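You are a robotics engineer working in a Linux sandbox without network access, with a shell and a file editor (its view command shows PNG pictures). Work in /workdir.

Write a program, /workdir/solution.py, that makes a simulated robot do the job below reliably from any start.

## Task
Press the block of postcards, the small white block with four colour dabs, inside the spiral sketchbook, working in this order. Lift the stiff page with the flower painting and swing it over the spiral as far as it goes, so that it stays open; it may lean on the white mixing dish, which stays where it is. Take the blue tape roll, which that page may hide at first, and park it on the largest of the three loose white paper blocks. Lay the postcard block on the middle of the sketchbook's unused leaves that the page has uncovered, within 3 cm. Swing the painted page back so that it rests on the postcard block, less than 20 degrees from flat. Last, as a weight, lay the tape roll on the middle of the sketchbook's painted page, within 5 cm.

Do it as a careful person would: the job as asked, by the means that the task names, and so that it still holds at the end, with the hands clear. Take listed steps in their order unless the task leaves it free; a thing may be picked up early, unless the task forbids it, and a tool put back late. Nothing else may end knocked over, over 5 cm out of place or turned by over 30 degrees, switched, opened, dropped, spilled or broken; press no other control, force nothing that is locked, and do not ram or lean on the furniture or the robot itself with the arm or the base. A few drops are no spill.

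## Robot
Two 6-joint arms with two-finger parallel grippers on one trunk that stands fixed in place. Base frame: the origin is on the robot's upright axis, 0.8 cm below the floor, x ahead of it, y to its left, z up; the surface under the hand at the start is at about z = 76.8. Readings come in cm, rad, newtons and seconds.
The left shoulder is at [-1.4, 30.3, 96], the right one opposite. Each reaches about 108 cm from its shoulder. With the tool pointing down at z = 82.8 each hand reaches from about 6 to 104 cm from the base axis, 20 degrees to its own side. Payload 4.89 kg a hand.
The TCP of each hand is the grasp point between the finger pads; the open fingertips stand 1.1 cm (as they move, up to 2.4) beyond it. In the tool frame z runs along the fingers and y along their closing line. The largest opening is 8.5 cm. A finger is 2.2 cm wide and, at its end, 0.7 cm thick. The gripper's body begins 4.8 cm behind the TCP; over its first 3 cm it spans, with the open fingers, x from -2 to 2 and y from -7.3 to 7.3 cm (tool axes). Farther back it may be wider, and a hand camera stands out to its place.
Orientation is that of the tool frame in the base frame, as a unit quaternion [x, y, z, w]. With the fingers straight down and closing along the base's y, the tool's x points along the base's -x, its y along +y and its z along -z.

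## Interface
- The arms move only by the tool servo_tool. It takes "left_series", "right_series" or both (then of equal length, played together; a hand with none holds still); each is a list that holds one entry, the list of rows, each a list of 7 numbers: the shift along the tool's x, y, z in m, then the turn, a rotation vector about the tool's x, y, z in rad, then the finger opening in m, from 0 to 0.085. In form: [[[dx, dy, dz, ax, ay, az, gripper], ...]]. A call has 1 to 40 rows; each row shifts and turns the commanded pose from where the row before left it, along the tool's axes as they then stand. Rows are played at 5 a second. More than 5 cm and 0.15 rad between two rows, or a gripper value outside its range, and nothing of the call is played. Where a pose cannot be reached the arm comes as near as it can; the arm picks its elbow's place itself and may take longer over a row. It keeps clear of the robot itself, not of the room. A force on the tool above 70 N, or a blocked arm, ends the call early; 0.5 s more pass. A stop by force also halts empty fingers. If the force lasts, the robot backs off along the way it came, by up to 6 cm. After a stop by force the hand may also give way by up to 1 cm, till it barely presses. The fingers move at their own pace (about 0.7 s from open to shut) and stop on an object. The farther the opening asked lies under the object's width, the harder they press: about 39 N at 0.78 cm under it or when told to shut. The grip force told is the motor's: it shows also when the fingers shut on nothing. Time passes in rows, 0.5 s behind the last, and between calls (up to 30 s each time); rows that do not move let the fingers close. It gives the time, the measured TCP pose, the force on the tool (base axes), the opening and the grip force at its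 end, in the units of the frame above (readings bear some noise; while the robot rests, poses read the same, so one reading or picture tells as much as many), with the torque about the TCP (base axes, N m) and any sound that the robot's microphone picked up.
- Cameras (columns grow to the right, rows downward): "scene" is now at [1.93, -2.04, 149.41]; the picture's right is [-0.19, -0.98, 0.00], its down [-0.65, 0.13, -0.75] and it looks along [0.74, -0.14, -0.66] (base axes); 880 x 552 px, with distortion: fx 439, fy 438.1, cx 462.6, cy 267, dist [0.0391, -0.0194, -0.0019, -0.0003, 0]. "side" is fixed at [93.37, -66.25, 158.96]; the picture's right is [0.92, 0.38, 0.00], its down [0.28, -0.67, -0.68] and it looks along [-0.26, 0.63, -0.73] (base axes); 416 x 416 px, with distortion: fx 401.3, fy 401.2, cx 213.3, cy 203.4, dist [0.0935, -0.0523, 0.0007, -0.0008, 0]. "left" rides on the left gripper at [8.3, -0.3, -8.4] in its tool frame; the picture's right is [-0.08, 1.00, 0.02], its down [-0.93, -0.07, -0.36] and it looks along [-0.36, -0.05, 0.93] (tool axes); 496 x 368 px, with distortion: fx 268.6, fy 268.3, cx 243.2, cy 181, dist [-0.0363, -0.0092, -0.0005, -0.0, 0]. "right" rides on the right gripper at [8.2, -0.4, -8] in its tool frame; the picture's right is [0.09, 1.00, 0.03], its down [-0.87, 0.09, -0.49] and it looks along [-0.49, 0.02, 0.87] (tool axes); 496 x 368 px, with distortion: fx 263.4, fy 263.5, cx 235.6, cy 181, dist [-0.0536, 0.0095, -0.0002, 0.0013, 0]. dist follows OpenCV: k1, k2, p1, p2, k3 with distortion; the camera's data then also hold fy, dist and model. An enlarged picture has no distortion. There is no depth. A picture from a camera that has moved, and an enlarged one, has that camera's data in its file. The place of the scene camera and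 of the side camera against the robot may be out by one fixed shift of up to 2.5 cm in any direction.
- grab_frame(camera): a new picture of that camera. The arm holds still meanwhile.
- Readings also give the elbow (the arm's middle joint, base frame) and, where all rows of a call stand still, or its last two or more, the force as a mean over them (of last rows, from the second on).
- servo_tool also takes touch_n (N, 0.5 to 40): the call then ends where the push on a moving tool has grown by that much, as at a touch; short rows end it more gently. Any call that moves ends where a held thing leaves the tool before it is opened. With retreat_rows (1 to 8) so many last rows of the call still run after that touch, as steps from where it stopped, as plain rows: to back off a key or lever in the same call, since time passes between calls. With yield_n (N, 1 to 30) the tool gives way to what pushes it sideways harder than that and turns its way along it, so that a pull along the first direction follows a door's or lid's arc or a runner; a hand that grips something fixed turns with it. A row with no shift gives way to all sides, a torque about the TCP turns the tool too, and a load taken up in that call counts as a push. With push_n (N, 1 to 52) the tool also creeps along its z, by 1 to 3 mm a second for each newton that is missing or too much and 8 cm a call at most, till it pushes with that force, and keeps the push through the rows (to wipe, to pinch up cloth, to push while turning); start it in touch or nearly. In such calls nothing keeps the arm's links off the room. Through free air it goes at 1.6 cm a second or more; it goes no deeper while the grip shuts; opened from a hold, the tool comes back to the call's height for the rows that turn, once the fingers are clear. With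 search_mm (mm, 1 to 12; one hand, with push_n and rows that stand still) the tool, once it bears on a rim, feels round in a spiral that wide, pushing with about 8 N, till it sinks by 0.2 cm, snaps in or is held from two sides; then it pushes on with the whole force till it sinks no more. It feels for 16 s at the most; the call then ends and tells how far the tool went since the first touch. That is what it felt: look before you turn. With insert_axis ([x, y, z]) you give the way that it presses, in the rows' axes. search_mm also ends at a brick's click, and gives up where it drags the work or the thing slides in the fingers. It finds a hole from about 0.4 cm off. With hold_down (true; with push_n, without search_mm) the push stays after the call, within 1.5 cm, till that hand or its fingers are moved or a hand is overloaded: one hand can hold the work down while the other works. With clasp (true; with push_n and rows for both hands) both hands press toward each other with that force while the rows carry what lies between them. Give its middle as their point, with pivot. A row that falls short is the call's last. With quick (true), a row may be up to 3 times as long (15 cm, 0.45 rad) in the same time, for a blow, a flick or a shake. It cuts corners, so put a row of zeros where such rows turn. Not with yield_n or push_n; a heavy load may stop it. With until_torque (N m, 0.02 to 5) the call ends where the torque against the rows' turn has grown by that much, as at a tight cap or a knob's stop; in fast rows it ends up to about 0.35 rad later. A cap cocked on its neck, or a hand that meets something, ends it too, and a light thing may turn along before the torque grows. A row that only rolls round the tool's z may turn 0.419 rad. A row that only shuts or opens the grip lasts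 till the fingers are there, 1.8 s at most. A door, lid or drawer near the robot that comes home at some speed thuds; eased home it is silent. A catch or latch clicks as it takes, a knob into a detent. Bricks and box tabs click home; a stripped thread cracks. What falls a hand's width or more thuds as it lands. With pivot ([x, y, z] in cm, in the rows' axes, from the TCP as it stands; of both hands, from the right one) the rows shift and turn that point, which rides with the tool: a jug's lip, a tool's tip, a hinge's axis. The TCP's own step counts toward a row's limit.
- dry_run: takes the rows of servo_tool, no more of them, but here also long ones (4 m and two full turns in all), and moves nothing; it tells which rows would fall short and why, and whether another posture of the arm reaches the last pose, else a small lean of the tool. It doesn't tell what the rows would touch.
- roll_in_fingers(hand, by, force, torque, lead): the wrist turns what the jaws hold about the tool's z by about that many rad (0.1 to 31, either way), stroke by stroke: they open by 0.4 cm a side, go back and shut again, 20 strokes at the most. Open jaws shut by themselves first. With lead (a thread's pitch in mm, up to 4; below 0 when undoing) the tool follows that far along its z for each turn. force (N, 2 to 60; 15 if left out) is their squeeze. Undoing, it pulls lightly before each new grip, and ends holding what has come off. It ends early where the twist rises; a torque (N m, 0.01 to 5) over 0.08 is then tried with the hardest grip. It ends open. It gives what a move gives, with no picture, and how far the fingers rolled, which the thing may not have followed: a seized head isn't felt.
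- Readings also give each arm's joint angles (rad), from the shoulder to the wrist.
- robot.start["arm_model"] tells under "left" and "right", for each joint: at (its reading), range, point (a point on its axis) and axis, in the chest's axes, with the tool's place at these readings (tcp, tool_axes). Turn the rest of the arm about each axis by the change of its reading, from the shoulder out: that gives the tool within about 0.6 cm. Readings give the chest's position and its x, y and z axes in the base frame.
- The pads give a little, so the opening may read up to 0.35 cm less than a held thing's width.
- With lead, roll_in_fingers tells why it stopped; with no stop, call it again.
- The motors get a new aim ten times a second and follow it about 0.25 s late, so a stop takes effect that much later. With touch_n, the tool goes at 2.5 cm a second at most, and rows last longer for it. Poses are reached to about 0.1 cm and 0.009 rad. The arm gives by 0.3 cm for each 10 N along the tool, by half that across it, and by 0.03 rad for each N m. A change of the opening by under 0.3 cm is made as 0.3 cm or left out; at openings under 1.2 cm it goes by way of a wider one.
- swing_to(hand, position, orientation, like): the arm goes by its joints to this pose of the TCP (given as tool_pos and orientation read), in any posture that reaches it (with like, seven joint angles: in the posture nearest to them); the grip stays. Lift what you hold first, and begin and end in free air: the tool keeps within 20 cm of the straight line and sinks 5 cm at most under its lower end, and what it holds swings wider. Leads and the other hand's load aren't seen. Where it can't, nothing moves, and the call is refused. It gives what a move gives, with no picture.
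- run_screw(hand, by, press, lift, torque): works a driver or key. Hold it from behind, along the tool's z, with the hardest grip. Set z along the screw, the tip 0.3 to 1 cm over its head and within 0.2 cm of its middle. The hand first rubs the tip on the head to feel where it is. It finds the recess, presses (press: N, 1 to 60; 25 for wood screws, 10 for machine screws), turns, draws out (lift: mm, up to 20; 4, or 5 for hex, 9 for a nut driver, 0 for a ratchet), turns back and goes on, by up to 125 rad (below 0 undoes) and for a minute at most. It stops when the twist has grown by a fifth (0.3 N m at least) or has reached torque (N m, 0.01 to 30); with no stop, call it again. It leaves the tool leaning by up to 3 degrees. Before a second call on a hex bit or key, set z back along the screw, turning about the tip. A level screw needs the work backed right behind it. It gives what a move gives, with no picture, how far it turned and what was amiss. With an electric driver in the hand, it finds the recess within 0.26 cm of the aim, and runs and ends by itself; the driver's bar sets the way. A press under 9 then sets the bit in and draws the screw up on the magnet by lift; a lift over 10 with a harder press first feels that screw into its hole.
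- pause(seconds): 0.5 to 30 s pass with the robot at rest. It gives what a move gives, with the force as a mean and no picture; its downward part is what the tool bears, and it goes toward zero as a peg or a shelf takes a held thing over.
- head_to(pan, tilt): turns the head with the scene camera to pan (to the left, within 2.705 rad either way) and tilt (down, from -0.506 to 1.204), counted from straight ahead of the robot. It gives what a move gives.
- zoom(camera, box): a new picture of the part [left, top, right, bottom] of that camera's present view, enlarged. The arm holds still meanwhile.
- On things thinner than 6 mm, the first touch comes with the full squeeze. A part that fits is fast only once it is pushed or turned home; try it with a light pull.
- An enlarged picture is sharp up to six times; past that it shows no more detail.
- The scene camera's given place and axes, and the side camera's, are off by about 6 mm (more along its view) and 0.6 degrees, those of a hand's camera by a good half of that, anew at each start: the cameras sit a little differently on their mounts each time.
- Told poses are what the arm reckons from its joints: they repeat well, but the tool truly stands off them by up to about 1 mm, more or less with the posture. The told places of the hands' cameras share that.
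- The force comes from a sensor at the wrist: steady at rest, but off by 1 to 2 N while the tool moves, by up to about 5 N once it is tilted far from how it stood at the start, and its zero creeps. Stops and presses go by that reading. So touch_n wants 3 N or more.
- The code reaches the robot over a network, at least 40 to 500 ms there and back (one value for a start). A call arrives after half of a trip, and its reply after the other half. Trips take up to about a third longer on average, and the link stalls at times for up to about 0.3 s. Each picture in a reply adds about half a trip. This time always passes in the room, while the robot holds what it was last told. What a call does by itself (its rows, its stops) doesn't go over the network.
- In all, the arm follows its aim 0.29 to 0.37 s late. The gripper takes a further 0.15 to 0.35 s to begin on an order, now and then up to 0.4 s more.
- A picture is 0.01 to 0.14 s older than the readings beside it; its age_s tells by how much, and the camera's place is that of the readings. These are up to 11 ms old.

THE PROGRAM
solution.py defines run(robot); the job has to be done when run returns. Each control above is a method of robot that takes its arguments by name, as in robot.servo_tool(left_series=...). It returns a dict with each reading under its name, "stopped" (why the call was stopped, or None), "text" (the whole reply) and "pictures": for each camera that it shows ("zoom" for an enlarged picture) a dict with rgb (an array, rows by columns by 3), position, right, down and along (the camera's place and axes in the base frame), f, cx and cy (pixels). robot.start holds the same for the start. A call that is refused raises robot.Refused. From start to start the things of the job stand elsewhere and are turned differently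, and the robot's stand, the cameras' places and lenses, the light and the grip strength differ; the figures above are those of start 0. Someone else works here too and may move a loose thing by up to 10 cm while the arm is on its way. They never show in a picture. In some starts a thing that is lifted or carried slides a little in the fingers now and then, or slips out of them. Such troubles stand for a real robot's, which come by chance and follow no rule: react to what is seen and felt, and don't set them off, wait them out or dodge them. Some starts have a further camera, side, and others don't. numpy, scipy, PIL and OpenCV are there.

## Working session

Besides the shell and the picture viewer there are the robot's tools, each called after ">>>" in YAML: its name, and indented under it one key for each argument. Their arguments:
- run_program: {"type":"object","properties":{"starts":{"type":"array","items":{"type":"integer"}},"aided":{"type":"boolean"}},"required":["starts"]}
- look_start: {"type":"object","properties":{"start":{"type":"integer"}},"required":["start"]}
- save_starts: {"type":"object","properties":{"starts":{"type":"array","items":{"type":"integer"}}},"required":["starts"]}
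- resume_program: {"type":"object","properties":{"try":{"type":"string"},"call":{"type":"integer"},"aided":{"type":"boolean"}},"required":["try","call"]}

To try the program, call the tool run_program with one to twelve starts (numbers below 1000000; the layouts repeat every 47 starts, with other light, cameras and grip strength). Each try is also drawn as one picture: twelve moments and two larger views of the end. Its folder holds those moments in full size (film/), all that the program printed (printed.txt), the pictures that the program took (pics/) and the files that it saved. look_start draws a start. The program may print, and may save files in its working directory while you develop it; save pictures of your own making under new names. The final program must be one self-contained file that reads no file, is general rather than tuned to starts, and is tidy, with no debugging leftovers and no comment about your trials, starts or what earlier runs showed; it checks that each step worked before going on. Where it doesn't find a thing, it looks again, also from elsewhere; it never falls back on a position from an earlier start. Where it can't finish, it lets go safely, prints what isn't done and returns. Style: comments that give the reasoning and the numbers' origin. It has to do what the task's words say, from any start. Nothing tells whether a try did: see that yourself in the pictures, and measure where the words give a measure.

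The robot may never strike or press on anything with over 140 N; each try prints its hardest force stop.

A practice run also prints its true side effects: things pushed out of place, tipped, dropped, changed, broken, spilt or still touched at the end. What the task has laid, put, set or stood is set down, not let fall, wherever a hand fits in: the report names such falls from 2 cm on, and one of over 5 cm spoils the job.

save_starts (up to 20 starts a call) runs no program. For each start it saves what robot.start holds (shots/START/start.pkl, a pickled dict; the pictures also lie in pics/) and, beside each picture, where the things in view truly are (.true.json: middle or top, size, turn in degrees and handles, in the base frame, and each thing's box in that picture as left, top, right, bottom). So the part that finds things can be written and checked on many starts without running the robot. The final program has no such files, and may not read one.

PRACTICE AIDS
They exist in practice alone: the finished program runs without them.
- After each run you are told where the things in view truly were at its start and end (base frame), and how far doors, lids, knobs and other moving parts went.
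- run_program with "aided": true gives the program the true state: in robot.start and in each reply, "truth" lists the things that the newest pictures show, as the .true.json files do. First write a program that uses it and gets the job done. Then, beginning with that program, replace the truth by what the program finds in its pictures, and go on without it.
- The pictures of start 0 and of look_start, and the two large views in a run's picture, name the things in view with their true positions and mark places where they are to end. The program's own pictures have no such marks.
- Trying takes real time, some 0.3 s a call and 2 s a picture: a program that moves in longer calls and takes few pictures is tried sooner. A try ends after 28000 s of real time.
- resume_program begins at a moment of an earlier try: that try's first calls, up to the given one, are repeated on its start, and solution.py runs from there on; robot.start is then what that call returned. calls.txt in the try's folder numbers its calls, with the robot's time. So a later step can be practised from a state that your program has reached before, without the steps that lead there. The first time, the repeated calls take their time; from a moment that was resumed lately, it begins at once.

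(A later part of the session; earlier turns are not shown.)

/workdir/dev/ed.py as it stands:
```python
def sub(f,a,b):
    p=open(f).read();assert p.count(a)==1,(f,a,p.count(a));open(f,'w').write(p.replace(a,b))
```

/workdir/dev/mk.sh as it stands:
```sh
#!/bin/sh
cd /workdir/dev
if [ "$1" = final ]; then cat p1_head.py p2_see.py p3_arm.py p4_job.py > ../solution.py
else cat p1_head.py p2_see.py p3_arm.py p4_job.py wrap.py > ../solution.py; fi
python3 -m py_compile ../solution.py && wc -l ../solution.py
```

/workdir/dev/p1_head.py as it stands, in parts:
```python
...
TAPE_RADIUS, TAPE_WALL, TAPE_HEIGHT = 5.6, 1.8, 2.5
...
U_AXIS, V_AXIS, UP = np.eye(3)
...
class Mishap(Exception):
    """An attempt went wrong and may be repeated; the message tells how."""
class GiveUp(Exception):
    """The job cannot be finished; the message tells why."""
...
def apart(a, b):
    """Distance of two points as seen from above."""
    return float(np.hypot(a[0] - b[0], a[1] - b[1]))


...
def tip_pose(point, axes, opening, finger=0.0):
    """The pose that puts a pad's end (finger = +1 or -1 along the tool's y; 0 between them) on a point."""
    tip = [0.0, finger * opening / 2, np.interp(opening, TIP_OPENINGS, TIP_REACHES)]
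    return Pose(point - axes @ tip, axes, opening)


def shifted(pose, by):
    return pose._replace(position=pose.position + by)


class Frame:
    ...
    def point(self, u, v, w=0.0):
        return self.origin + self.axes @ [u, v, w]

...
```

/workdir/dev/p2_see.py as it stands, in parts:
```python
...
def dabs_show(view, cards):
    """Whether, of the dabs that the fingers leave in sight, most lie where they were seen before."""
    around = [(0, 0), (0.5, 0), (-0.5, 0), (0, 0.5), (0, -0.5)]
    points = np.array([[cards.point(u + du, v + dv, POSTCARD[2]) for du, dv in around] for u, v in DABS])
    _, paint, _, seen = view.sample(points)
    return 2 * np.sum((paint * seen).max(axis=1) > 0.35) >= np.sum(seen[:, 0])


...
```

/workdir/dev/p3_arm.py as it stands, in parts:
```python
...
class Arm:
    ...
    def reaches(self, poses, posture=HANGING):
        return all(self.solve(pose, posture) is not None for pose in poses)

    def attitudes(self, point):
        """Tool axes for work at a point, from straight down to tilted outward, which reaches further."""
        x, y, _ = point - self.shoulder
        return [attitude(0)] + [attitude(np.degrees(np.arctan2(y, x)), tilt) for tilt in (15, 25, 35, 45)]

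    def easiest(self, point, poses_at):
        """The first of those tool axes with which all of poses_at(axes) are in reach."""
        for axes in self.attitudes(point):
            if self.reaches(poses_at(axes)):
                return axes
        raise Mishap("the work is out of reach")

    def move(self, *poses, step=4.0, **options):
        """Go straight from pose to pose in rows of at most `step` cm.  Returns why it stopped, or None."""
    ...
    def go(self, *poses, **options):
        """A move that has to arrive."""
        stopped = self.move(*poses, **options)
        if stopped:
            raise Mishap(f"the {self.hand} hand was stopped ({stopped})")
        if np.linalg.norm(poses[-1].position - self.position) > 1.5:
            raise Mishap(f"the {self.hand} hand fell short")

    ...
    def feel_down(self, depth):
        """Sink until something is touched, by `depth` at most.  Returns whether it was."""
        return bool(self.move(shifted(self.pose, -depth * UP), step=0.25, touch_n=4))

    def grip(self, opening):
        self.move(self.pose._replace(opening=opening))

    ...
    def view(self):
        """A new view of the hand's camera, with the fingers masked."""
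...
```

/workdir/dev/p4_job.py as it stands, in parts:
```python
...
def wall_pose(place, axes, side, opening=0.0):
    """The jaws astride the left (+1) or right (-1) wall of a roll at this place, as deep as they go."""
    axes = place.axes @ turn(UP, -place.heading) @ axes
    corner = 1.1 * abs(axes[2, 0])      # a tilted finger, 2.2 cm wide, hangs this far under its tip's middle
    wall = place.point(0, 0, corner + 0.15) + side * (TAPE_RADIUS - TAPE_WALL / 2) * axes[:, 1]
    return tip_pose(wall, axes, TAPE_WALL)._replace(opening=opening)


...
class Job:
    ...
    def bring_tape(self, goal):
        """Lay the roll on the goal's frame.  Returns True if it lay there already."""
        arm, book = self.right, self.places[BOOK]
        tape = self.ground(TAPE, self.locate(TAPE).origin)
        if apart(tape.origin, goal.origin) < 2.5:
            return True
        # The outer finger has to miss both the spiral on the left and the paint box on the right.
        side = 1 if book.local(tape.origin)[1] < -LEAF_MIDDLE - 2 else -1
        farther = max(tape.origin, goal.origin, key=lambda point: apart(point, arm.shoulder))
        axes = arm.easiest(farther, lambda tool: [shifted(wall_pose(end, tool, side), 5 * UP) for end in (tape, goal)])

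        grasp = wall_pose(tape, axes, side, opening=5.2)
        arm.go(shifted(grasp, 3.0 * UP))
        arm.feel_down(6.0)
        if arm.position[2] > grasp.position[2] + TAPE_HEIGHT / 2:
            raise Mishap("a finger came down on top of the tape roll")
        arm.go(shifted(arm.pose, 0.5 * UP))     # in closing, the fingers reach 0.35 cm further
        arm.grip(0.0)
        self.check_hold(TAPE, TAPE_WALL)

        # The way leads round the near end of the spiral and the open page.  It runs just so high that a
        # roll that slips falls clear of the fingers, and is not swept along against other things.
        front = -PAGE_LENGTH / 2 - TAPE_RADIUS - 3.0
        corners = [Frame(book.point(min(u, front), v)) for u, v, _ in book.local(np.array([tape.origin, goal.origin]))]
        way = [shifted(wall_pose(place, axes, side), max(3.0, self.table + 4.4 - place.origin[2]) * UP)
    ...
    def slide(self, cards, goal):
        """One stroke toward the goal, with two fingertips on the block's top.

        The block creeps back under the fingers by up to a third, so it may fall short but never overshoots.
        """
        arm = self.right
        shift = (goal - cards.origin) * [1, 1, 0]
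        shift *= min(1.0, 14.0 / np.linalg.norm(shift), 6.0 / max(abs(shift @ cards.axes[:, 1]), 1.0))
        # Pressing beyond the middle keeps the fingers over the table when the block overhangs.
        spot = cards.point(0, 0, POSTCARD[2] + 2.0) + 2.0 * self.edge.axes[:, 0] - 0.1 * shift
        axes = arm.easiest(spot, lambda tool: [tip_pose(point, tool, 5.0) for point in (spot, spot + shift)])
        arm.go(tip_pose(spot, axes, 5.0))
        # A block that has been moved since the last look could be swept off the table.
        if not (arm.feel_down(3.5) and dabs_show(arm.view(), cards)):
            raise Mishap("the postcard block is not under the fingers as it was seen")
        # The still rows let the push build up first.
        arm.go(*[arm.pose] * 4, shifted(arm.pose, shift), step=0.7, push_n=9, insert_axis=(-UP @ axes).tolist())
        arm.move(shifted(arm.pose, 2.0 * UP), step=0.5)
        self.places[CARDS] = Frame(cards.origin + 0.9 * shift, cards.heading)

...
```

```bash
cd /workdir/dev; python3 - <<'E'
from ed import sub
sub('p3_arm.py','''poses_at(axes) are in reach."""
        for axes in self.attitudes(point):
            if self.reaches(poses_at(axes)):
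                return axes
        raise Mishap("the work is out of reach")
''','''poses_at(axes) are in reach, or None."""
        return next((axes for axes in self.attitudes(point) if self.reaches(poses_at(axes))), None)
''')
sub('p3_arm.py','''    def grip(self, opening):''','''    def touch(self, spot, shift, opening):
        """Set both fingertips on a spot, from which they are to go on by this shift."""
        over = spot + 2.5 * UP
        axes = self.easiest(spot, lambda tool: [tip_pose(point, tool, opening) for point in (over, over + shift)])
        if axes is None:
            raise GiveUp("the work is out of reach")
        self.go(tip_pose(over, axes, opening))
        if not self.feel_down(4.0):
            raise Mishap("the fingers felt nothing")

    def drag(self, shift):
        """Slide what the fingertips stand on.  It creeps back a little, so it falls short and never overshoots."""
        still = [self.pose] * 4         # while the push builds up
        self.go(*still, shifted(self.pose, shift), step=0.7, push_n=9, insert_axis=(-UP @ self.axes).tolist())
        self.move(shifted(self.pose, 2.0 * UP), step=0.5)

    def grip(self, opening):''')
sub('p4_job.py','''        """One stroke toward the goal, with two fingertips on the block's top.

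        The block creeps back under the fingers by up to a third, so it may fall short but never overshoots.
        """
''','''        """One stroke toward the goal, so short that the fingertips don't creep off the block's top."""
''')
sub('p4_job.py','''POSTCARD[2] + 2.0) + 2.0 * self.edge.axes[:, 0] - 0.1 * shift
        axes = arm.easiest(spot, lambda tool: [tip_pose(point, tool, 5.0) for point in (spot, spot + shift)])
        arm.go(tip_pose(spot, axes, 5.0))
''','''POSTCARD[2]) + 2.0 * self.edge.axes[:, 0] - 0.1 * shift
        arm.touch(spot, shift, opening=5.0)
''')
sub('p4_job.py','if not (arm.feel_down(3.5) and dabs_show(arm.view(), cards)):','if not dabs_show(arm.view(), cards):')
sub('p4_job.py','''        # The still rows let the push build up first.
        arm.go(*[arm.pose] * 4, shifted(arm.pose, shift), step=0.7, push_n=9, insert_axis=(-UP @ axes).tolist())
        arm.move(shifted(arm.pose, 2.0 * UP), step=0.5)
''','''        arm.drag(shift)
''')
sub('p4_job.py','''for end in (tape, goal)])

''','''for end in (tape, goal)])
        if axes is None:        # too far off for a grasp: draw it nearer by the top of its near wall
            inward = (arm.shoulder - tape.origin) * [1, 1, 0] / apart(arm.shoulder, tape.origin)
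            arm.touch(tape.point(0, 0, TAPE_HEIGHT) + (TAPE_RADIUS - TAPE_WALL) * inward, 6 * inward, opening=1.5)
            arm.drag(6 * inward)
            return False

''')
sub('p4_job.py','''    corner = 1.1 * abs(axes[2, 0])      # a tilted finger, 2.2 cm wide, hangs this far under its tip's middle
    wall = place.point(0, 0, corner + 0.15) + side * (TAPE_RADIUS - TAPE_WALL / 2) * axes[:, 1]
    return tip_pose(wall, axes, TAPE_WALL)._replace(opening=opening)''','''    wall = place.point(0, 0, 0.15) + side * (TAPE_RADIUS - TAPE_WALL / 2) * axes[:, 1]
    # A tilted finger, 2.2 cm wide, stands on its rear corner; its tip's middle is higher and further on.
    ahead = axes[:, 2] * [1, 1, 0]
    return tip_pose(wall + ahead + 1.1 * np.linalg.norm(ahead) * UP, axes, TAPE_WALL)._replace(opening=opening)''')
E
./mk.sh
```

```text
967 ../solution.py
```

>>> run_program:
  starts: [13,19,39,29,30,42,46,33]
  aided: true

```text
start 13: the program ran to its end; ended at 287 s after 113 calls; force stops 0; side effects: none; picture: runs/019_start13/film.png
truly, at the start (base frame, cm): painted page middle [94.4, -23.1, 82.4], turned to 28.2 degrees (shut 0.0, open 180.0); masking tape middle [94.1, -23.7, 78.4], turned -96.0 degrees; large paper block middle [65.2, -10.5, 76.9], turned -92.0 degrees; postcard block middle [52.9, -26.7, 76.8], turned -96.0 degrees; sketchbook middle [94.3, -24.2, 77.3], turned -95.0 degrees
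truly, at the end (base frame, cm): painted page middle [94.4, -24.4, 78.7], turned to 7.6 degrees (shut 0.0, open 180.0); masking tape middle [94.0, -24.9, 80.0], turned -98.0 degrees; large paper block middle [65.2, -10.5, 76.9], turned -92.0 degrees; postcard block middle [94.2, -24.6, 77.6], turned -95.0 degrees; sketchbook middle [94.4, -24.2, 77.3], turned -95.0 degrees
truly, parts that move: painted page turns from 0 (shut) to 180 (open) degrees: 28.2 at the start, 7.6 to 157.6 on the way, 7.6 at the end; sketchbook cover turns from 0 (shut) to 180 (open) degrees: 180 at the start, 180 to 180 on the way, 180 at the end
25 Once more, because the tape roll is not in the fingers.
71 Once more, because the right hand was stopped (stopped in row 18 (right hand): the held thing left the tool; the commanded pose is now the measured one).
112 The postcard block is pressed in the sketchbook, under the tape roll.

start 19: the program ran to its end; ended at 259 s after 99 calls; force stops 0; side effects: none; picture: runs/019_start19/film.png
truly, at the start (base frame, cm): painted page middle [90.2, -16.3, 82.4], turned to 28.2 degrees (shut 0.0, open 180.0); masking tape middle [90.0, -16.8, 78.4], turned -91.0 degrees; large paper block middle [59.1, 13.1, 76.9], turned 174.0 degrees; postcard block middle [64.2, -20.1, 76.7], turned -91.0 degrees; sketchbook middle [90.2, -17.3, 77.2], turned -91.0 degrees
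truly, at the end (base frame, cm): painted page middle [90.4, -17.6, 78.7], turned to 8.2 degrees (shut 0.0, open 180.0); masking tape middle [89.9, -17.9, 80.1], turned -87.0 degrees; large paper block middle [59.1, 13.1, 76.9], turned 174.0 degrees; postcard block middle [90.1, -17.4, 77.5], turned -91.0 degrees; sketchbook middle [90.4, -17.3, 77.2], turned -91.0 degrees
truly, parts that move: painted page turns from 0 (shut) to 180 (open) degrees: 28.2 at the start, 8.2 to 161.4 on the way, 8.2 at the end; sketchbook cover turns from 0 (shut) to 180 (open) degrees: 180 at the start, 180 to 180 on the way, 180 at the end
98 The postcard block is pressed in the sketchbook, under the tape roll.

start 39: the program ran to its end; ended at 294 s after 101 calls; force stops 0; side effects: none; picture: runs/019_start39/film.png
truly, at the start (base frame, cm): painted page middle [99.2, -0.7, 82.3], turned to 28.2 degrees (shut 0.0, open 180.0); masking tape middle [99.0, -1.3, 78.3], turned -87.0 degrees; large paper block middle [69.6, 12.2, 76.8], turned -114.0 degrees; postcard block middle [64.7, -13.5, 76.6], turned -87.0 degrees; sketchbook middle [99.2, -1.7, 77.2], turned -86.0 degrees
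truly, at the end (base frame, cm): painted page middle [99.4, -2.0, 78.6], turned to 8.1 degrees (shut 0.0, open 180.0); masking tape middle [98.9, -2.8, 80.0], turned -75.0 degrees; large paper block middle [69.6, 12.2, 76.8], turned -114.0 degrees; postcard block middle [98.9, -1.9, 77.4], turned -86.0 degrees; sketchbook middle [99.4, -1.7, 77.2], turned -86.0 degrees
truly, parts that move: painted page turns from 0 (shut) to 180 (open) degrees: 28.2 at the start, 8 to 157.9 on the way, 8.1 at the end; sketchbook cover turns from 0 (shut) to 180 (open) degrees: 180 at the start, 180 to 180 on the way, 180 at the end
100 The postcard block is pressed in the sketchbook, under the tape roll.

start 29: the program ran to its end; ended at 284 s after 97 calls; force stops 0; side effects: none; picture: runs/019_start29/film.png
truly, at the start (base frame, cm): painted page middle [92.2, 1.6, 81.4], turned to 28.2 degrees (shut 0.0, open 180.0); masking tape middle [92.0, 1.1, 77.4], turned -86.0 degrees; large paper block middle [62.4, 13.7, 75.9], turned 8.0 degrees; postcard block middle [60.8, -20.0, 75.8], turned -86.0 degrees; sketchbook middle [92.2, 0.6, 76.3], turned -85.0 degrees
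truly, at the end (base frame, cm): painted page middle [92.4, 0.4, 77.7], turned to 7.8 degrees (shut 0.0, open 180.0); masking tape middle [92.1, 0.2, 79.1], turned -83.0 degrees; large paper block middle [62.4, 13.7, 75.9], turned 8.0 degrees; postcard block middle [91.8, 0.2, 76.6], turned -85.0 degrees; sketchbook middle [92.4, 0.7, 76.3], turned -85.0 degrees
truly, parts that move: painted page turns from 0 (shut) to 180 (open) degrees: 28.2 at the start, 7.8 to 156.2 on the way, 7.8 at the end; sketchbook cover turns from 0 (shut) to 180 (open) degrees: 180 at the start, 180 to 180 on the way, 180 at the end
96 The postcard block is pressed in the sketchbook, under the tape roll.

start 30: the program ran to its end; ended at 278 s after 108 calls; force stops 0; side effects: none; picture: runs/019_start30/film.png
truly, at the start (base frame, cm): painted page middle [92.7, -13.6, 82.1], turned to 28.2 degrees (shut 0.0, open 180.0); masking tape middle [92.5, -14.2, 78.1], turned -91.0 degrees; large paper block middle [63.0, -4.4, 76.5], turned 105.0 degrees; postcard block middle [64.9, -23.2, 76.4], turned -91.0 degrees; sketchbook middle [92.7, -14.7, 76.9], turned -90.0 degrees
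truly, at the end (base frame, cm): painted page middle [93.0, -14.9, 78.5], turned to 8.3 degrees (shut 0.0, open 180.0); masking tape middle [93.1, -14.9, 79.7], turned -93.0 degrees; large paper block middle [63.0, -4.4, 76.5], turned 105.0 degrees; postcard block middle [92.6, -14.7, 77.2], turned -90.0 degrees; sketchbook middle [93.0, -14.7, 76.9], turned -90.0 degrees
truly, parts that move: painted page turns from 0 (shut) to 180 (open) degrees: 28.2 at the start, 8.3 to 161.1 on the way, 8.3 at the end; sketchbook cover turns from 0 (shut) to 180 (open) degrees: 180 at the start, 180 to 180 on the way, 180 at the end
25 Once more, because the tape roll is not in the fingers.
107 The postcard block is pressed in the sketchbook, under the tape roll.

start 42: the program ran to its end; ended at 240 s after 90 calls; force stops 0; side effects: none; picture: runs/019_start42/film.png
truly, at the start (base frame, cm): painted page middle [90.3, -14.5, 81.8], turned to 28.2 degrees (shut 0.0, open 180.0); masking tape middle [90.0, -15.0, 77.8], turned -95.0 degrees; large paper block middle [65.9, 16.9, 76.3], turned -3.0 degrees; postcard block middle [51.0, -15.8, 76.1], turned -95.0 degrees; sketchbook middle [90.2, -15.5, 76.7], turned -95.0 degrees
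truly, at the end (base frame, cm): painted page middle [90.2, -15.7, 78.3], turned to 9.1 degrees (shut 0.0, open 180.0); masking tape middle [88.6, -15.4, 79.6], turned -86.0 degrees; large paper block middle [65.9, 16.9, 76.3], turned -3.0 degrees; postcard block middle [89.3, -14.9, 76.9], turned -94.0 degrees; sketchbook middle [90.2, -15.5, 76.7], turned -95.0 degrees
truly, parts that move: painted page turns from 0 (shut) to 180 (open) degrees: 28.2 at the start, 9 to 159.2 on the way, 9.1 at the end; sketchbook cover turns from 0 (shut) to 180 (open) degrees: 180 at the start, 180 to 180 on the way, 180 at the end
89 The postcard block is pressed in the sketchbook, under the tape roll.

start 46: the program ran to its end; ended at 290 s after 117 calls; force stops 0; side effects: none; picture: runs/019_start46/film.png
truly, at the start (base frame, cm): painted page middle [90.5, -22.2, 81.8], turned to 28.2 degrees (shut 0.0, open 180.0); masking tape middle [90.2, -22.7, 77.8], turned -97.0 degrees; large paper block middle [59.7, 12.3, 76.3], turned 59.0 degrees; postcard block middle [65.8, -22.4, 76.1], turned -97.0 degrees; sketchbook middle [90.4, -23.2, 76.7], turned -96.0 degrees
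truly, at the end (base frame, cm): painted page middle [90.8, -23.5, 78.1], turned to 7.8 degrees (shut 0.0, open 180.0); masking tape middle [91.2, -23.2, 79.4], turned -107.0 degrees; large paper block middle [59.7, 12.3, 76.3], turned 59.0 degrees; postcard block middle [90.9, -23.6, 77.0], turned -96.0 degrees; sketchbook middle [90.8, -23.3, 76.7], turned -96.0 degrees
truly, parts that move: painted page turns from 0 (shut) to 180 (open) degrees: 28.2 at the start, 7.8 to 158.3 on the way, 7.8 at the end; sketchbook cover turns from 0 (shut) to 180 (open) degrees: 180 at the start, 180 to 180 on the way, 180 at the end
27 Once more, because the right hand was stopped (stopped in row 5 (right hand): the held thing left the tool; the commanded pose is now the measured one).
116 The postcard block is pressed in the sketchbook, under the tape roll.

start 33: the program ran to its end; ended at 266 s after 104 calls; force stops 0; side effects: none; picture: runs/019_start33/film.png
truly, at the start (base frame, cm): painted page middle [98.7, -2.3, 82.6], turned to 28.2 degrees (shut 0.0, open 180.0); masking tape middle [98.6, -2.9, 78.6], turned -86.0 degrees; large paper block middle [71.3, 12.5, 77.1], turned -176.0 degrees; postcard block middle [74.3, -7.0, 77.0], turned -86.0 degrees; sketchbook middle [98.8, -3.3, 77.5], turned -85.0 degrees
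truly, at the end (base frame, cm): painted page middle [99.0, -3.6, 78.9], turned to 7.5 degrees (shut 0.0, open 180.0); masking tape middle [99.0, -4.1, 80.2], turned -85.0 degrees; large paper block middle [71.3, 12.5, 77.1], turned -176.0 degrees; postcard block middle [98.9, -3.9, 77.8], turned -85.0 degrees; sketchbook middle [99.0, -3.3, 77.5], turned -85.0 degrees
truly, parts that move: painted page turns from 0 (shut) to 180 (open) degrees: 28.2 at the start, 7.5 to 157.7 on the way, 7.5 at the end; sketchbook cover turns from 0 (shut) to 180 (open) degrees: 180 at the start, 180 to 180 on the way, 180 at the end
103 The postcard block is pressed in the sketchbook, under the tape roll.
```

```bash
cd /workdir; cat dev/mk.sh; wc dev/p*.py; cat dev/p1_head.py dev/p2_see.py
```

```text
#!/bin/sh
cd /workdir/dev
if [ "$1" = final ]; then cat p1_head.py p2_see.py p3_arm.py p4_job.py > ../solution.py
else cat p1_head.py p2_see.py p3_arm.py p4_job.py wrap.py > ../solution.py; fi
python3 -m py_compile ../solution.py && wc -l ../solution.py
  110   720  4846 dev/p1_head.py
  217  1617 11799 dev/p2_see.py
  154   905  8107 dev/p3_arm.py
  413  2507 20714 dev/p4_job.py
  894  5749 45466 total
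"""Press the postcard block inside the spiral sketchbook.

The page is turned lying loosely between the open jaws, so that its hinge is never forced.  The tape
roll is taken by its wall.  The postcard block is wider than the jaws open and would buckle if it were
squeezed edge to edge, so it is slid part way over the table's edge and pinched by its faces.

Lengths are in cm and angles in degrees.  In a thing's own frame u points away from the robot, v to
the left and w up.
"""
from collections import namedtuple

import cv2
import numpy as np
from scipy.spatial.transform import Rotation

# The things' measured sizes.  Their places and the table's height are found anew each time.
POSTCARD = (14.8, 10.5, 0.8)        # an A6 block: length, width, thickness
LARGE_BLOCK = (21.0, 14.8, 1.1)     # an A5 block; its size tells it from the other two
DABS = [(5.4, 3.5), (5.5, 1.3), (5.4, -0.9), (5.4, -3.2)]   # (u, v) from the postcard block's middle
TAPE_RADIUS, TAPE_WALL, TAPE_HEIGHT = 5.6, 1.8, 2.5
COVER = (28.7, 22.5)                # each half of the open sketchbook: along and across the spiral
PAGE_LENGTH = 28.0
LEAF_MIDDLE = 11.0                  # from the hinge to the middle of a leaf
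COVER_TOP, HINGE, LEAVES_TOP, SPIRAL_MIDDLE = 0.2, 0.6, 0.8, 1.3    # heights over the table
PAGE_OFFSET = 0.3                   # the page's plane passes this far over its hinge
TABLE_ABOUT = 76.5                  # the robot's working height; it only aims the first looks
WORK_MIDDLE = 76.0                  # how far ahead the middle of the table's reachable part lies

# The gripper: how far the fingertips stand beyond the TCP at these openings.
TIP_OPENINGS, TIP_REACHES = (0.0, 2.2, 4.5, 6.5, 8.5), (2.4, 2.4, 2.2, 1.8, 1.1)
WIDE = 8.5
CRUISE = 16.0       # the TCP's height over the table on its way: the propped page stands 11 cm high
INSET = 2.9         # at the table's edge the postcard block's middle stays this far in, safe from tipping
PINCH = -4.2        # the lower fingertip's place along that block, from its middle: 1.3 cm off the table

# The arm's two postures, as rough joint angles in rad.  With level fingers the wrist has to be flipped,
# so that its joints stand over the hand and not in the table.
HANGING = (0.3, 0.3, 0.0, 1.4, 1.5, 1.57, 0.3)
LEVEL = (0.1, 0.5, 0.0, 1.8, 0.7, -1.57, 1.6)
ELBOW_RANGE = (0.3, 2.6)    # straighter leaves no reach to spare; more folded, the wrist meets the shoulder

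U_AXIS, V_AXIS, UP = np.eye(3)
Pose = namedtuple("Pose", "position axes opening")


class Mishap(Exception):
    """An attempt went wrong and may be repeated; the message tells how."""


class GiveUp(Exception):
    """The job cannot be finished; the message tells why."""


# ---------------------------------------------------------------------------------------- geometry

def turn(axis, degrees):
    return Rotation.from_rotvec(np.radians(degrees) * np.asarray(axis)).as_matrix()


def wrap(degrees, period=360.0):
    return (degrees + period / 2) % period - period / 2


def apart(a, b):
    """Distance of two points as seen from above."""
    return float(np.hypot(a[0] - b[0], a[1] - b[1]))


def attitude(heading, tilt=0.0, roll=0.0):
    """Tool axes: fingers down, tilted toward the heading, then rolled about themselves."""
    return turn(UP, heading) @ turn(V_AXIS, -tilt) @ np.diag([-1.0, 1.0, -1.0]) @ turn(UP, roll)


def tip_pose(point, axes, opening, finger=0.0):
    """The pose that puts a pad's end (finger = +1 or -1 along the tool's y; 0 between them) on a point."""
    tip = [0.0, finger * opening / 2, np.interp(opening, TIP_OPENINGS, TIP_REACHES)]
    return Pose(point - axes @ tip, axes, opening)


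def shifted(pose, by):
    return pose._replace(position=pose.position + by)


class Frame:
    """A thing's place: origin, heading, and the slope with which its right side rises."""

    def __init__(self, origin, heading=0.0, slope=0.0):
        self.origin = np.array(origin, float)
        self.heading = heading
        self.slope = slope
        self.axes = turn(UP, heading) @ turn(U_AXIS, -slope)

    def point(self, u, v, w=0.0):
        return self.origin + self.axes @ [u, v, w]

    def local(self, points):
        return (points - self.origin) @ self.axes

    def outline(self, size):
        """Points all round a block of this size."""
        steps = np.linspace(-0.5, 0.5, 21)
        return np.array([self.point(a * size[0], b * size[1])
                         for t in steps for a, b in ((t, -0.5), (t, 0.5), (-0.5, t), (0.5, t))])

    def gap(self, size, points):
        """How far the nearest point lies outside a block of this size; below 0 it is inside."""
        over = np.abs(self.local(np.atleast_2d(points))[:, :2]) - np.array(size[:2]) / 2
        return float(np.min(np.linalg.norm(np.maximum(over, 0), axis=1) + np.minimum(over.max(axis=1), 0)))


# ------------------------------------------------------------------------------------------ seeing

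class View:
    """A picture, as layers that depend little on the light and on the camera's colour cast."""

    def __init__(self, picture, hidden=()):
        self.camera = picture
        rgb = picture["rgb"].astype(np.float32) + 12.0      # the offset calms the grain in the dark
        grey = rgb.mean(axis=2)
        # Paper and table fill the brighter half of a picture: that is white.
        red, green, blue = np.moveaxis(rgb / np.median(rgb[grey >= np.median(grey)], axis=0), 2, 0)
        seen = np.ones(grey.shape, np.uint8)
        for corners in hidden:
            cv2.fillConvexPoly(seen, cv2.convexHull(self.project(corners).astype(np.int32)), 0)
        paint = np.log(np.maximum(red, green) / blue)       # yellow, green and red all lack blue
        tape = (blue > 1.5 * red) & (blue > 1.2 * green)
        self.layers = np.dstack([np.log(grey), paint, tape, seen]).astype(np.float32)

    def project(self, points):
        """Pixels of points in the base frame; those far outside the view get a pixel off the picture."""
        camera = self.camera
        rays = points - camera["position"]
        depth = np.maximum(rays @ camera["along"], 0.1)
        x, y = (np.clip(rays @ camera[axis] / depth, -1.6, 1.6) for axis in ("right", "down"))
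        k1, k2, p1, p2 = camera.get("dist", np.zeros(4))[:4]
        r2 = x * x + y * y
        radial = 1 + k1 * r2 + k2 * r2 * r2
        column = camera["cx"] + camera["f"] * (x * radial + 2 * p1 * x * y + p2 * (r2 + 2 * x * x))
        row = camera["cy"] + camera.get("fy", camera["f"]) * (y * radial + 2 * p2 * x * y + p1 * (r2 + 2 * y * y))
        return np.stack([column, row], axis=-1).astype(np.float32)

    def sample(self, points):
        """The layers (log brightness, paint, tape, seen) at a grid of points."""
        return cv2.split(cv2.remap(self.layers, self.project(points), None, cv2.INTER_LINEAR))


class Plan:
    """A view redrawn to scale on a frame's plane, rows along u and columns along v."""

    def __init__(self, view, frame, half, cell):
        self.cell = cell
        ticks = np.arange(-int(half / cell), int(half / cell) + 1) * cell
        self.u, self.v = np.meshgrid(ticks, ticks, indexing="ij")
        self.points = frame.origin + self.u[..., None] * frame.axes[:, 0] + self.v[..., None] * frame.axes[:, 1]
        self.bright, self.paint, self.tape, self.seen = view.sample(self.points)
        eye = frame.local(view.camera["position"])
        self.lean = -eye[:2] / eye[2]       # a point 1 cm over the plane is drawn this far off

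    def at(self, layer, u, v):
        """For each cell, the layer's value (u, v) further on."""
        move = np.float32([[1, 0, -v / self.cell], [0, 1, -u / self.cell]])
        return cv2.warpAffine(layer, move, layer.shape[::-1])

    def mean(self, layer, length, width):
        """For each cell, the layer's mean over a box round it."""
        return cv2.blur(layer, tuple(2 * int(abs(side) / self.cell / 2) + 1 for side in (width, length)))

    def evidence(self, contrast, clear):
        """Contrast squashed to -1..1, so that one black line cannot outvote three faint ones."""
        return contrast / (np.abs(contrast) + clear) * (self.mean(self.seen, 2.0, 2.0) > 0.99)

    def rim(self, out, length):
        """Evidence for a block's side that faces this way: its contact shadow lies just outside the top face."""
        along = np.abs(out[::-1])
        bright = self.mean(self.bright, *(2.0 * along))
        drop = self.at(bright, *(-0.25 * out)) - self.at(bright, *(0.25 * out))
        # An overexposed picture keeps little of the shadow, but none of the grain either.
        grain = np.median(np.abs(drop[::4, ::4])[self.seen[::4, ::4] >= self.seen[::4, ::4].max()])
        return self.mean(self.evidence(drop, 0.005 + 3 * min(grain, 0.005)), *(length * along))

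    def dark_line(self, middle, extent, width):
        """Evidence for a line that is darker than both its sides."""
        along = np.sign(extent)
        across = along[::-1] * (width / 2 + 0.4)
        bright = self.mean(self.bright, *(2.0 * along + 0.6 * width * along[::-1]))
        depth = np.minimum(self.at(bright, *across), self.at(bright, *-across)) - bright
        return self.at(self.mean(self.evidence(np.maximum(depth, 0), 0.1), *extent), *middle)


def outline_score(plan, size):
    """A rim on all four sides of a block, give or take 5 % of its size."""
    size = np.array(size[:2])
    outs = np.array([(1, 0), (-1, 0), (0, 1), (0, -1)])
    rims = [plan.rim(out, np.abs(out[::-1]) @ size - 1) for out in outs]
    best = -1.0
    for scale in np.linspace(0.95, 1.05, 5):
        sides = [plan.at(rim, *(out * size * scale / 2)) for rim, out in zip(rims, outs)]
        best = np.maximum(best, 0.7 * np.mean(sides, axis=0) + 0.3 * np.min(sides, axis=0))
    return best


def marks(plan):
    """Where the plan shows anything but blank paper."""
    return np.float32((np.abs(plan.paint) > 0.25) | (plan.mean(plan.bright, 2.0, 2.0) - plan.bright > 0.1))


def large_score(plan):
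    """The block's outline, and a top that is blank but for the tape roll."""
    marked = marks(plan) * (plan.mean(plan.tape, 4.0, 4.0) < 0.05)
    return outline_score(plan, LARGE_BLOCK) - 2.0 * plan.mean(marked, LARGE_BLOCK[0] - 2, LARGE_BLOCK[1] - 2)


def postcard_score(plan):
    """The block's outline, a blank middle, and four spots of paint with bare paper before and behind them."""
    paint = plan.mean(plan.paint, 0.7, 0.9)
    spot = plan.evidence(paint - np.maximum(plan.at(paint, 1.1, 0), plan.at(paint, -1.1, 0)), 0.15)
    dabs = [plan.at(spot, *dab) for dab in DABS]
    return (0.5 * outline_score(plan, POSTCARD) + 0.25 * (np.mean(dabs, axis=0) + np.min(dabs, axis=0))
            - plan.mean(marks(plan), 6.0, 8.0))


def book_score(plan):
    """The covers' dark near edge, the spiral square to it, the outer edges, and no paint on the left."""
    length, width = COVER
    near = [plan.dark_line((-length / 2, sign * width / 2), (0, width - 1), 0.3) for sign in (-1, 1)]
    outer = [plan.dark_line((0, sign * (width - 0.3)), (length - 1, 0), 0.6) for sign in (-1, 1)]
    spiral = plan.dark_line(plan.lean * (SPIRAL_MIDDLE - COVER_TOP), (length - 2, 0), 1.7)
    painted = plan.at(plan.mean(np.float32(plan.paint > 0.3), length - 4, width - 4), 0, width / 2)
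    return 0.2 * sum(near) + 0.1 * sum(outer) + 0.4 * spiral - painted


def tape_score(plan):
    """The share of the roll's outline that is blue, less the blue in its hole and round it."""
    ticks = np.arange(-int(10 / plan.cell), int(10 / plan.cell) + 1) * plan.cell
    u, v = np.meshgrid(ticks, ticks, indexing="ij")
    # The plan lies on the roll's top; lower parts of the outer wall are drawn nearer to the camera.
    radius = np.min([np.hypot(u + down * plan.lean[0], v + down * plan.lean[1])
                     for down in np.linspace(0, TAPE_HEIGHT, 6)], axis=0)
    hole = np.hypot(u, v) < TAPE_RADIUS - TAPE_WALL + 0.3       # with the card core
    ring = (radius < TAPE_RADIUS) & ~hole
    kernel = (2.0 * ring - (radius < TAPE_RADIUS + 1.5)) / ring.sum()
    return cv2.filter2D(plan.tape * plan.seen, -1, kernel.astype(np.float32), borderType=cv2.BORDER_CONSTANT)


# score: the pattern; radius: its extent; top: its height over what the thing lies on;
# headings: those to try; enough: the score, out of 1, from which the thing counts as seen;
# distance: the least from which it fits into the hand's picture beside the fingers.
Kind = namedtuple("Kind", "name score radius top headings enough distance")
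BOOK = Kind("sketchbook", book_score, 25, COVER_TOP, range(-30, 31, 2), 0.3, 50)
CARDS = Kind("postcard block", postcard_score, 10, POSTCARD[2], range(-180, 180, 5), 0.4, 26)
LARGE = Kind("large paper block", large_score, 14, LARGE_BLOCK[2], range(-90, 90, 2), 0.5, 38)
TAPE = Kind("tape roll", tape_score, 10, TAPE_HEIGHT, range(0, 1), 0.4, 24)


def best_match(view, kind, origin, reach, headings, cell, book):
    best = (-np.inf, None)
    for heading in headings:
        frame = Frame(origin, heading)
        plan = Plan(view, frame, reach + kind.radius, cell)
        scores = np.where(np.hypot(plan.u, plan.v) <= reach, kind.score(plan), -1.0)
        if book:
            u, v, _ = np.moveaxis(book.local(plan.points), 2, 0)
            scores[(u > -COVER[0] / 2 - 4) & (np.abs(v) < COVER[1] + 6)] = -1.0
        peak = np.unravel_index(np.argmax(scores), scores.shape)
        if scores[peak] > best[0]:
            best = (scores[peak], Frame(frame.point(plan.u[peak], plan.v[peak]), heading))
    return best


def find(view, kind, near, reach, book=None):
    """The frame of a thing within reach of a point of the surface that it lies on, or None."""
    _, frame = best_match(view, kind, near + kind.top * UP, reach, kind.headings, 0.25, book)
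    finer = frame.heading + kind.headings.step * np.linspace(-1, 1, 13)
    score, frame = best_match(view, kind, frame.origin, 1.5, finer, 0.1, book)
    return Frame(frame.origin - kind.top * UP, frame.heading) if score >= kind.enough else None


def dabs_show(view, cards):
    """Whether, of the dabs that the fingers leave in sight, most lie where they were seen before."""
    around = [(0, 0), (0.5, 0), (-0.5, 0), (0, 0.5), (0, -0.5)]
    points = np.array([[cards.point(u + du, v + dv, POSTCARD[2]) for du, dv in around] for u, v in DABS])
    _, paint, _, seen = view.sample(points)
    return 2 * np.sum((paint * seen).max(axis=1) > 0.35) >= np.sum(seen[:, 0])


def find_table_edge(view, near, reach):
    """The frame on the line, about square to near's u, where the bright top ends over the floor, or None."""
    best = (0.4, None)
    for heading in near.heading + np.arange(-10, 10.1, 0.5):
        frame = Frame(near.origin, heading)
        plan = Plan(view, frame, max(reach + 5, 20), 0.2)
        step = plan.at(plan.bright, 0.3, 0) - plan.at(plan.bright, -0.3, 0)
        # A mere dark line on the table is bright again 3 cm further on.
        lasting = (plan.at(plan.bright, 1.5, 0) - plan.at(plan.bright, -3, 0)) * plan.at(plan.seen, -3, 0)
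        evidence = plan.evidence(np.minimum(step, lasting), 0.15)
        scores = evidence[:, np.abs(plan.v[0]) < 18].mean(axis=1) * (np.abs(plan.u[:, 0]) <= reach)
        if scores.max() > best[0]:
            best = (scores.max(), Frame(frame.point(plan.u[np.argmax(scores), 0], 0), heading))
    return best[1]


def page_frame(book, angle):
    """The page's plane at this angle from shut; the page reaches from the origin toward -v."""
    hinge = Frame(book.point(0, 0, HINGE), book.heading, angle)
    return Frame(hinge.point(0, 0, PAGE_OFFSET), book.heading, angle)


def find_page_angle(view, book):
    """The page's angle from shut, by its near edge standing bright over its own shadow, or None."""
    plan = Plan(view, Frame(book.point(2, -LEAF_MIDDLE, LEAVES_TOP), book.heading), 9, 0.2)
    painting_shows = np.mean(plan.paint > 0.45) > 0.04
    # The last degrees at either end are left out: there the covers' own edge would answer.
    angles = np.arange(4, 80, 0.5) if painting_shows else np.arange(100, 174, 0.5)
    radii = np.arange(3, 18, 0.5)
    best = (0.3, None)
    for angle in angles:
        page = page_frame(book, angle)
        for edge in -PAGE_LENGTH / 2 + np.array([-0.3, -0.15, 0, 0.15, 0.3]):
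            points = np.array([[page.point(edge + side, -radius) for radius in radii] for side in (0.25, -0.25)])
            bright, _, _, seen = view.sample(points)
            drop = bright[0] - bright[1]
            score = np.mean(drop / (np.abs(drop) + 0.1) * seen.min(axis=0))
            if score > best[0]:
                best = (score, float(angle))
    return best[1]
```

```bash
cd /workdir; cat dev/p3_arm.py
```

```text
# ------------------------------------------------------------------------------------------ moving

class Arm:
    """One arm: its readings, its reach, its camera, and moves that are given in the base frame."""

    JOINTS = [0, 1, 3, 4, 5, 6]     # the model lists seven, of which the third is locked

    def __init__(self, robot, hand):
        self.robot, self.hand = robot, hand
        self.model = {key: np.array(value) for key, value in robot.start["arm_model"][hand].items()}
        self.chest = np.array(robot.start["chest position"])
        self.shoulder = self.chest + self.model["point"][0]
        # At rest the hand hangs before its shoulder, out of the other arm's way and the head's view.
        self.rest = Pose(self.shoulder * [1, 1.15, 1] + [34, 0, 18], attitude(0), WIDE)
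        self.read(robot.start)
        self.asked = WIDE
        self.level = False          # whether the wrist is flipped for work with level fingers
        self.eye = (robot.start["pictures"][hand]["position"] - self.position) @ self.axes

    def read(self, reply):
        self.position = np.array(reply[f"{self.hand}_tool_pos"])
        self.axes = Rotation.from_quat(reply[f"{self.hand}_orientation"]).as_matrix()
        self.opening = reply[f"{self.hand}_opening"]
        return reply

    @property
    def pose(self):
        return Pose(self.position, self.axes, self.asked)

    @property
    def tips(self):
        return self.position + self.axes[:, 2] * np.interp(self.opening, TIP_OPENINGS, TIP_REACHES)

    def forward(self, angles):
        """The tool's position and axes at these joint angles, and a point and direction of each joint."""
        model = self.model
        turned, moved = np.eye(3), self.chest
        points, directions = [], []
        for joint in self.JOINTS:
            points.append(turned @ model["point"][joint] + moved)
            directions.append(turned @ model["axis"][joint])
            step = turn(directions[-1], np.degrees(angles[joint] - model["at"][joint]))
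            turned, moved = step @ turned, step @ (moved - points[-1]) + points[-1]
        return turned @ model["tcp"] + moved, turned @ model["tool_axes"].T, np.array(points), np.array(directions)

    def solve(self, pose, posture):
        """Joint angles near a posture that reach the pose (damped least squares), or None."""
        angles = np.array(posture)
        lever = 30.0                # weighs a turn in rad against a shift in cm
        for _ in range(60):
            position, axes, points, directions = self.forward(angles)
            error = np.r_[pose.position - position, lever * Rotation.from_matrix(pose.axes @ axes.T).as_rotvec()]
            if np.linalg.norm(error) < 0.05:
                return angles if ELBOW_RANGE[0] < angles[3] < ELBOW_RANGE[1] else None
            jacobian = np.vstack([np.cross(directions, position - points).T, lever * directions.T])
            step = jacobian.T @ np.linalg.solve(jacobian @ jacobian.T + np.eye(6), error)
            angles[self.JOINTS] += step * min(1.0, 0.3 / np.abs(step).max())
            angles = np.clip(angles, *self.model["range"].T)
        return None

    def reaches(self, poses, posture=HANGING):
        return all(self.solve(pose, posture) is not None for pose in poses)

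    def attitudes(self, point):
        """Tool axes for work at a point, from straight down to tilted outward, which reaches further."""
        x, y, _ = point - self.shoulder
        return [attitude(0)] + [attitude(np.degrees(np.arctan2(y, x)), tilt) for tilt in (15, 25, 35, 45)]

    def easiest(self, point, poses_at):
        """The first of those tool axes with which all of poses_at(axes) are in reach, or None."""
        return next((axes for axes in self.attitudes(point) if self.reaches(poses_at(axes))), None)

    def move(self, *poses, step=4.0, **options):
        """Go straight from pose to pose in rows of at most `step` cm.  Returns why it stopped, or None."""
        position, axes, rows = self.position, self.axes, []
        for pose in poses:
            shift = pose.position - position
            twist = Rotation.from_matrix(axes.T @ pose.axes).as_rotvec()
            count = int(max(np.linalg.norm(shift) / step, np.linalg.norm(twist) / 0.12)) + 1
            for _ in range(count):
                rows.append(np.r_[shift @ axes / count / 100, twist / count, pose.opening / 100].tolist())
                axes = axes @ Rotation.from_rotvec(twist / count).as_matrix()
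            position = pose.position
        self.asked = poses[-1].opening
        for first in range(0, len(rows), 40):
            series = {f"{self.hand}_series": [rows[first:first + 40]]}
            stopped = self.read(self.robot.servo_tool(**series, **options))["stopped"]
            if stopped:
                return stopped
        return None

    def go(self, *poses, **options):
        """A move that has to arrive."""
        stopped = self.move(*poses, **options)
        if stopped:
            raise Mishap(f"the {self.hand} hand was stopped ({stopped})")
        if np.linalg.norm(poses[-1].position - self.position) > 1.5:
            raise Mishap(f"the {self.hand} hand fell short")

    def travel(self, pose, height):
        """Go to a pose, crossing the table no lower than this height."""
        over = [shifted(end, max(height - end.position[2], 0) * UP) for end in (self.pose, pose)]
        self.go(*over, pose)

    def feel_down(self, depth):
        """Sink until something is touched, by `depth` at most.  Returns whether it was."""
        return bool(self.move(shifted(self.pose, -depth * UP), step=0.25, touch_n=4))

    def touch(self, spot, shift, opening):
        """Set both fingertips on a spot, from which they are to go on by this shift."""
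        over = spot + 2.5 * UP
        axes = self.easiest(spot, lambda tool: [tip_pose(point, tool, opening) for point in (over, over + shift)])
        if axes is None:
            raise GiveUp("the work is out of reach")
        self.go(tip_pose(over, axes, opening))
        if not self.feel_down(4.0):
            raise Mishap("the fingers felt nothing")

    def drag(self, shift):
        """Slide what the fingertips stand on.  It creeps back a little, so it falls short and never overshoots."""
        still = [self.pose] * 4         # while the push builds up
        self.go(*still, shifted(self.pose, shift), step=0.7, push_n=9, insert_axis=(-UP @ self.axes).tolist())
        self.move(shifted(self.pose, 2.0 * UP), step=0.5)

    def grip(self, opening):
        self.move(self.pose._replace(opening=opening))

    def flip(self, level):
        """Change the wrist's posture, high over the table and in front of the shoulder."""
        if level == self.level:
            return
        place = self.shoulder * [1, 0.5, 1] + [52, 0, 14]
        hanging, lying = (Pose(place, axes, self.asked) for axes in (attitude(0), attitude(0, 70, -90)))
        before, after, posture = (hanging, lying, LEVEL) if level else (lying, hanging, HANGING)
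        self.travel(before, place[2] - 15)
        self.read(self.robot.swing_to(hand=self.hand, position=place.tolist(),
                                      orientation=Rotation.from_matrix(after.axes).as_quat().tolist(),
                                      like=self.solve(after, posture).tolist()))
        self.level = level

    def look_pose(self, point, distance, axes):
        """The pose that shows a point in the middle of the part of the picture that the fingers leave free."""
        sight = turn(V_AXIS, -17) @ UP
        return Pose(point - axes @ (self.eye + distance * sight), axes, WIDE)

    def view(self):
        """A new view of the hand's camera, with the fingers masked."""
        half = self.opening / 2
        outline = [(half - 0.4, 2.8), (half + 1.6, 2.8), (half - 0.4, -4.0), (7.8, -4.0)]
        fingers = [self.position + np.array([[x, side * y, z] for x in (-1.8, 1.8) for y, z in outline]) @ self.axes.T
                   for side in (-1, 1)]
        return View(self.robot.grab_frame(camera=self.hand)["pictures"][self.hand], fingers)
```

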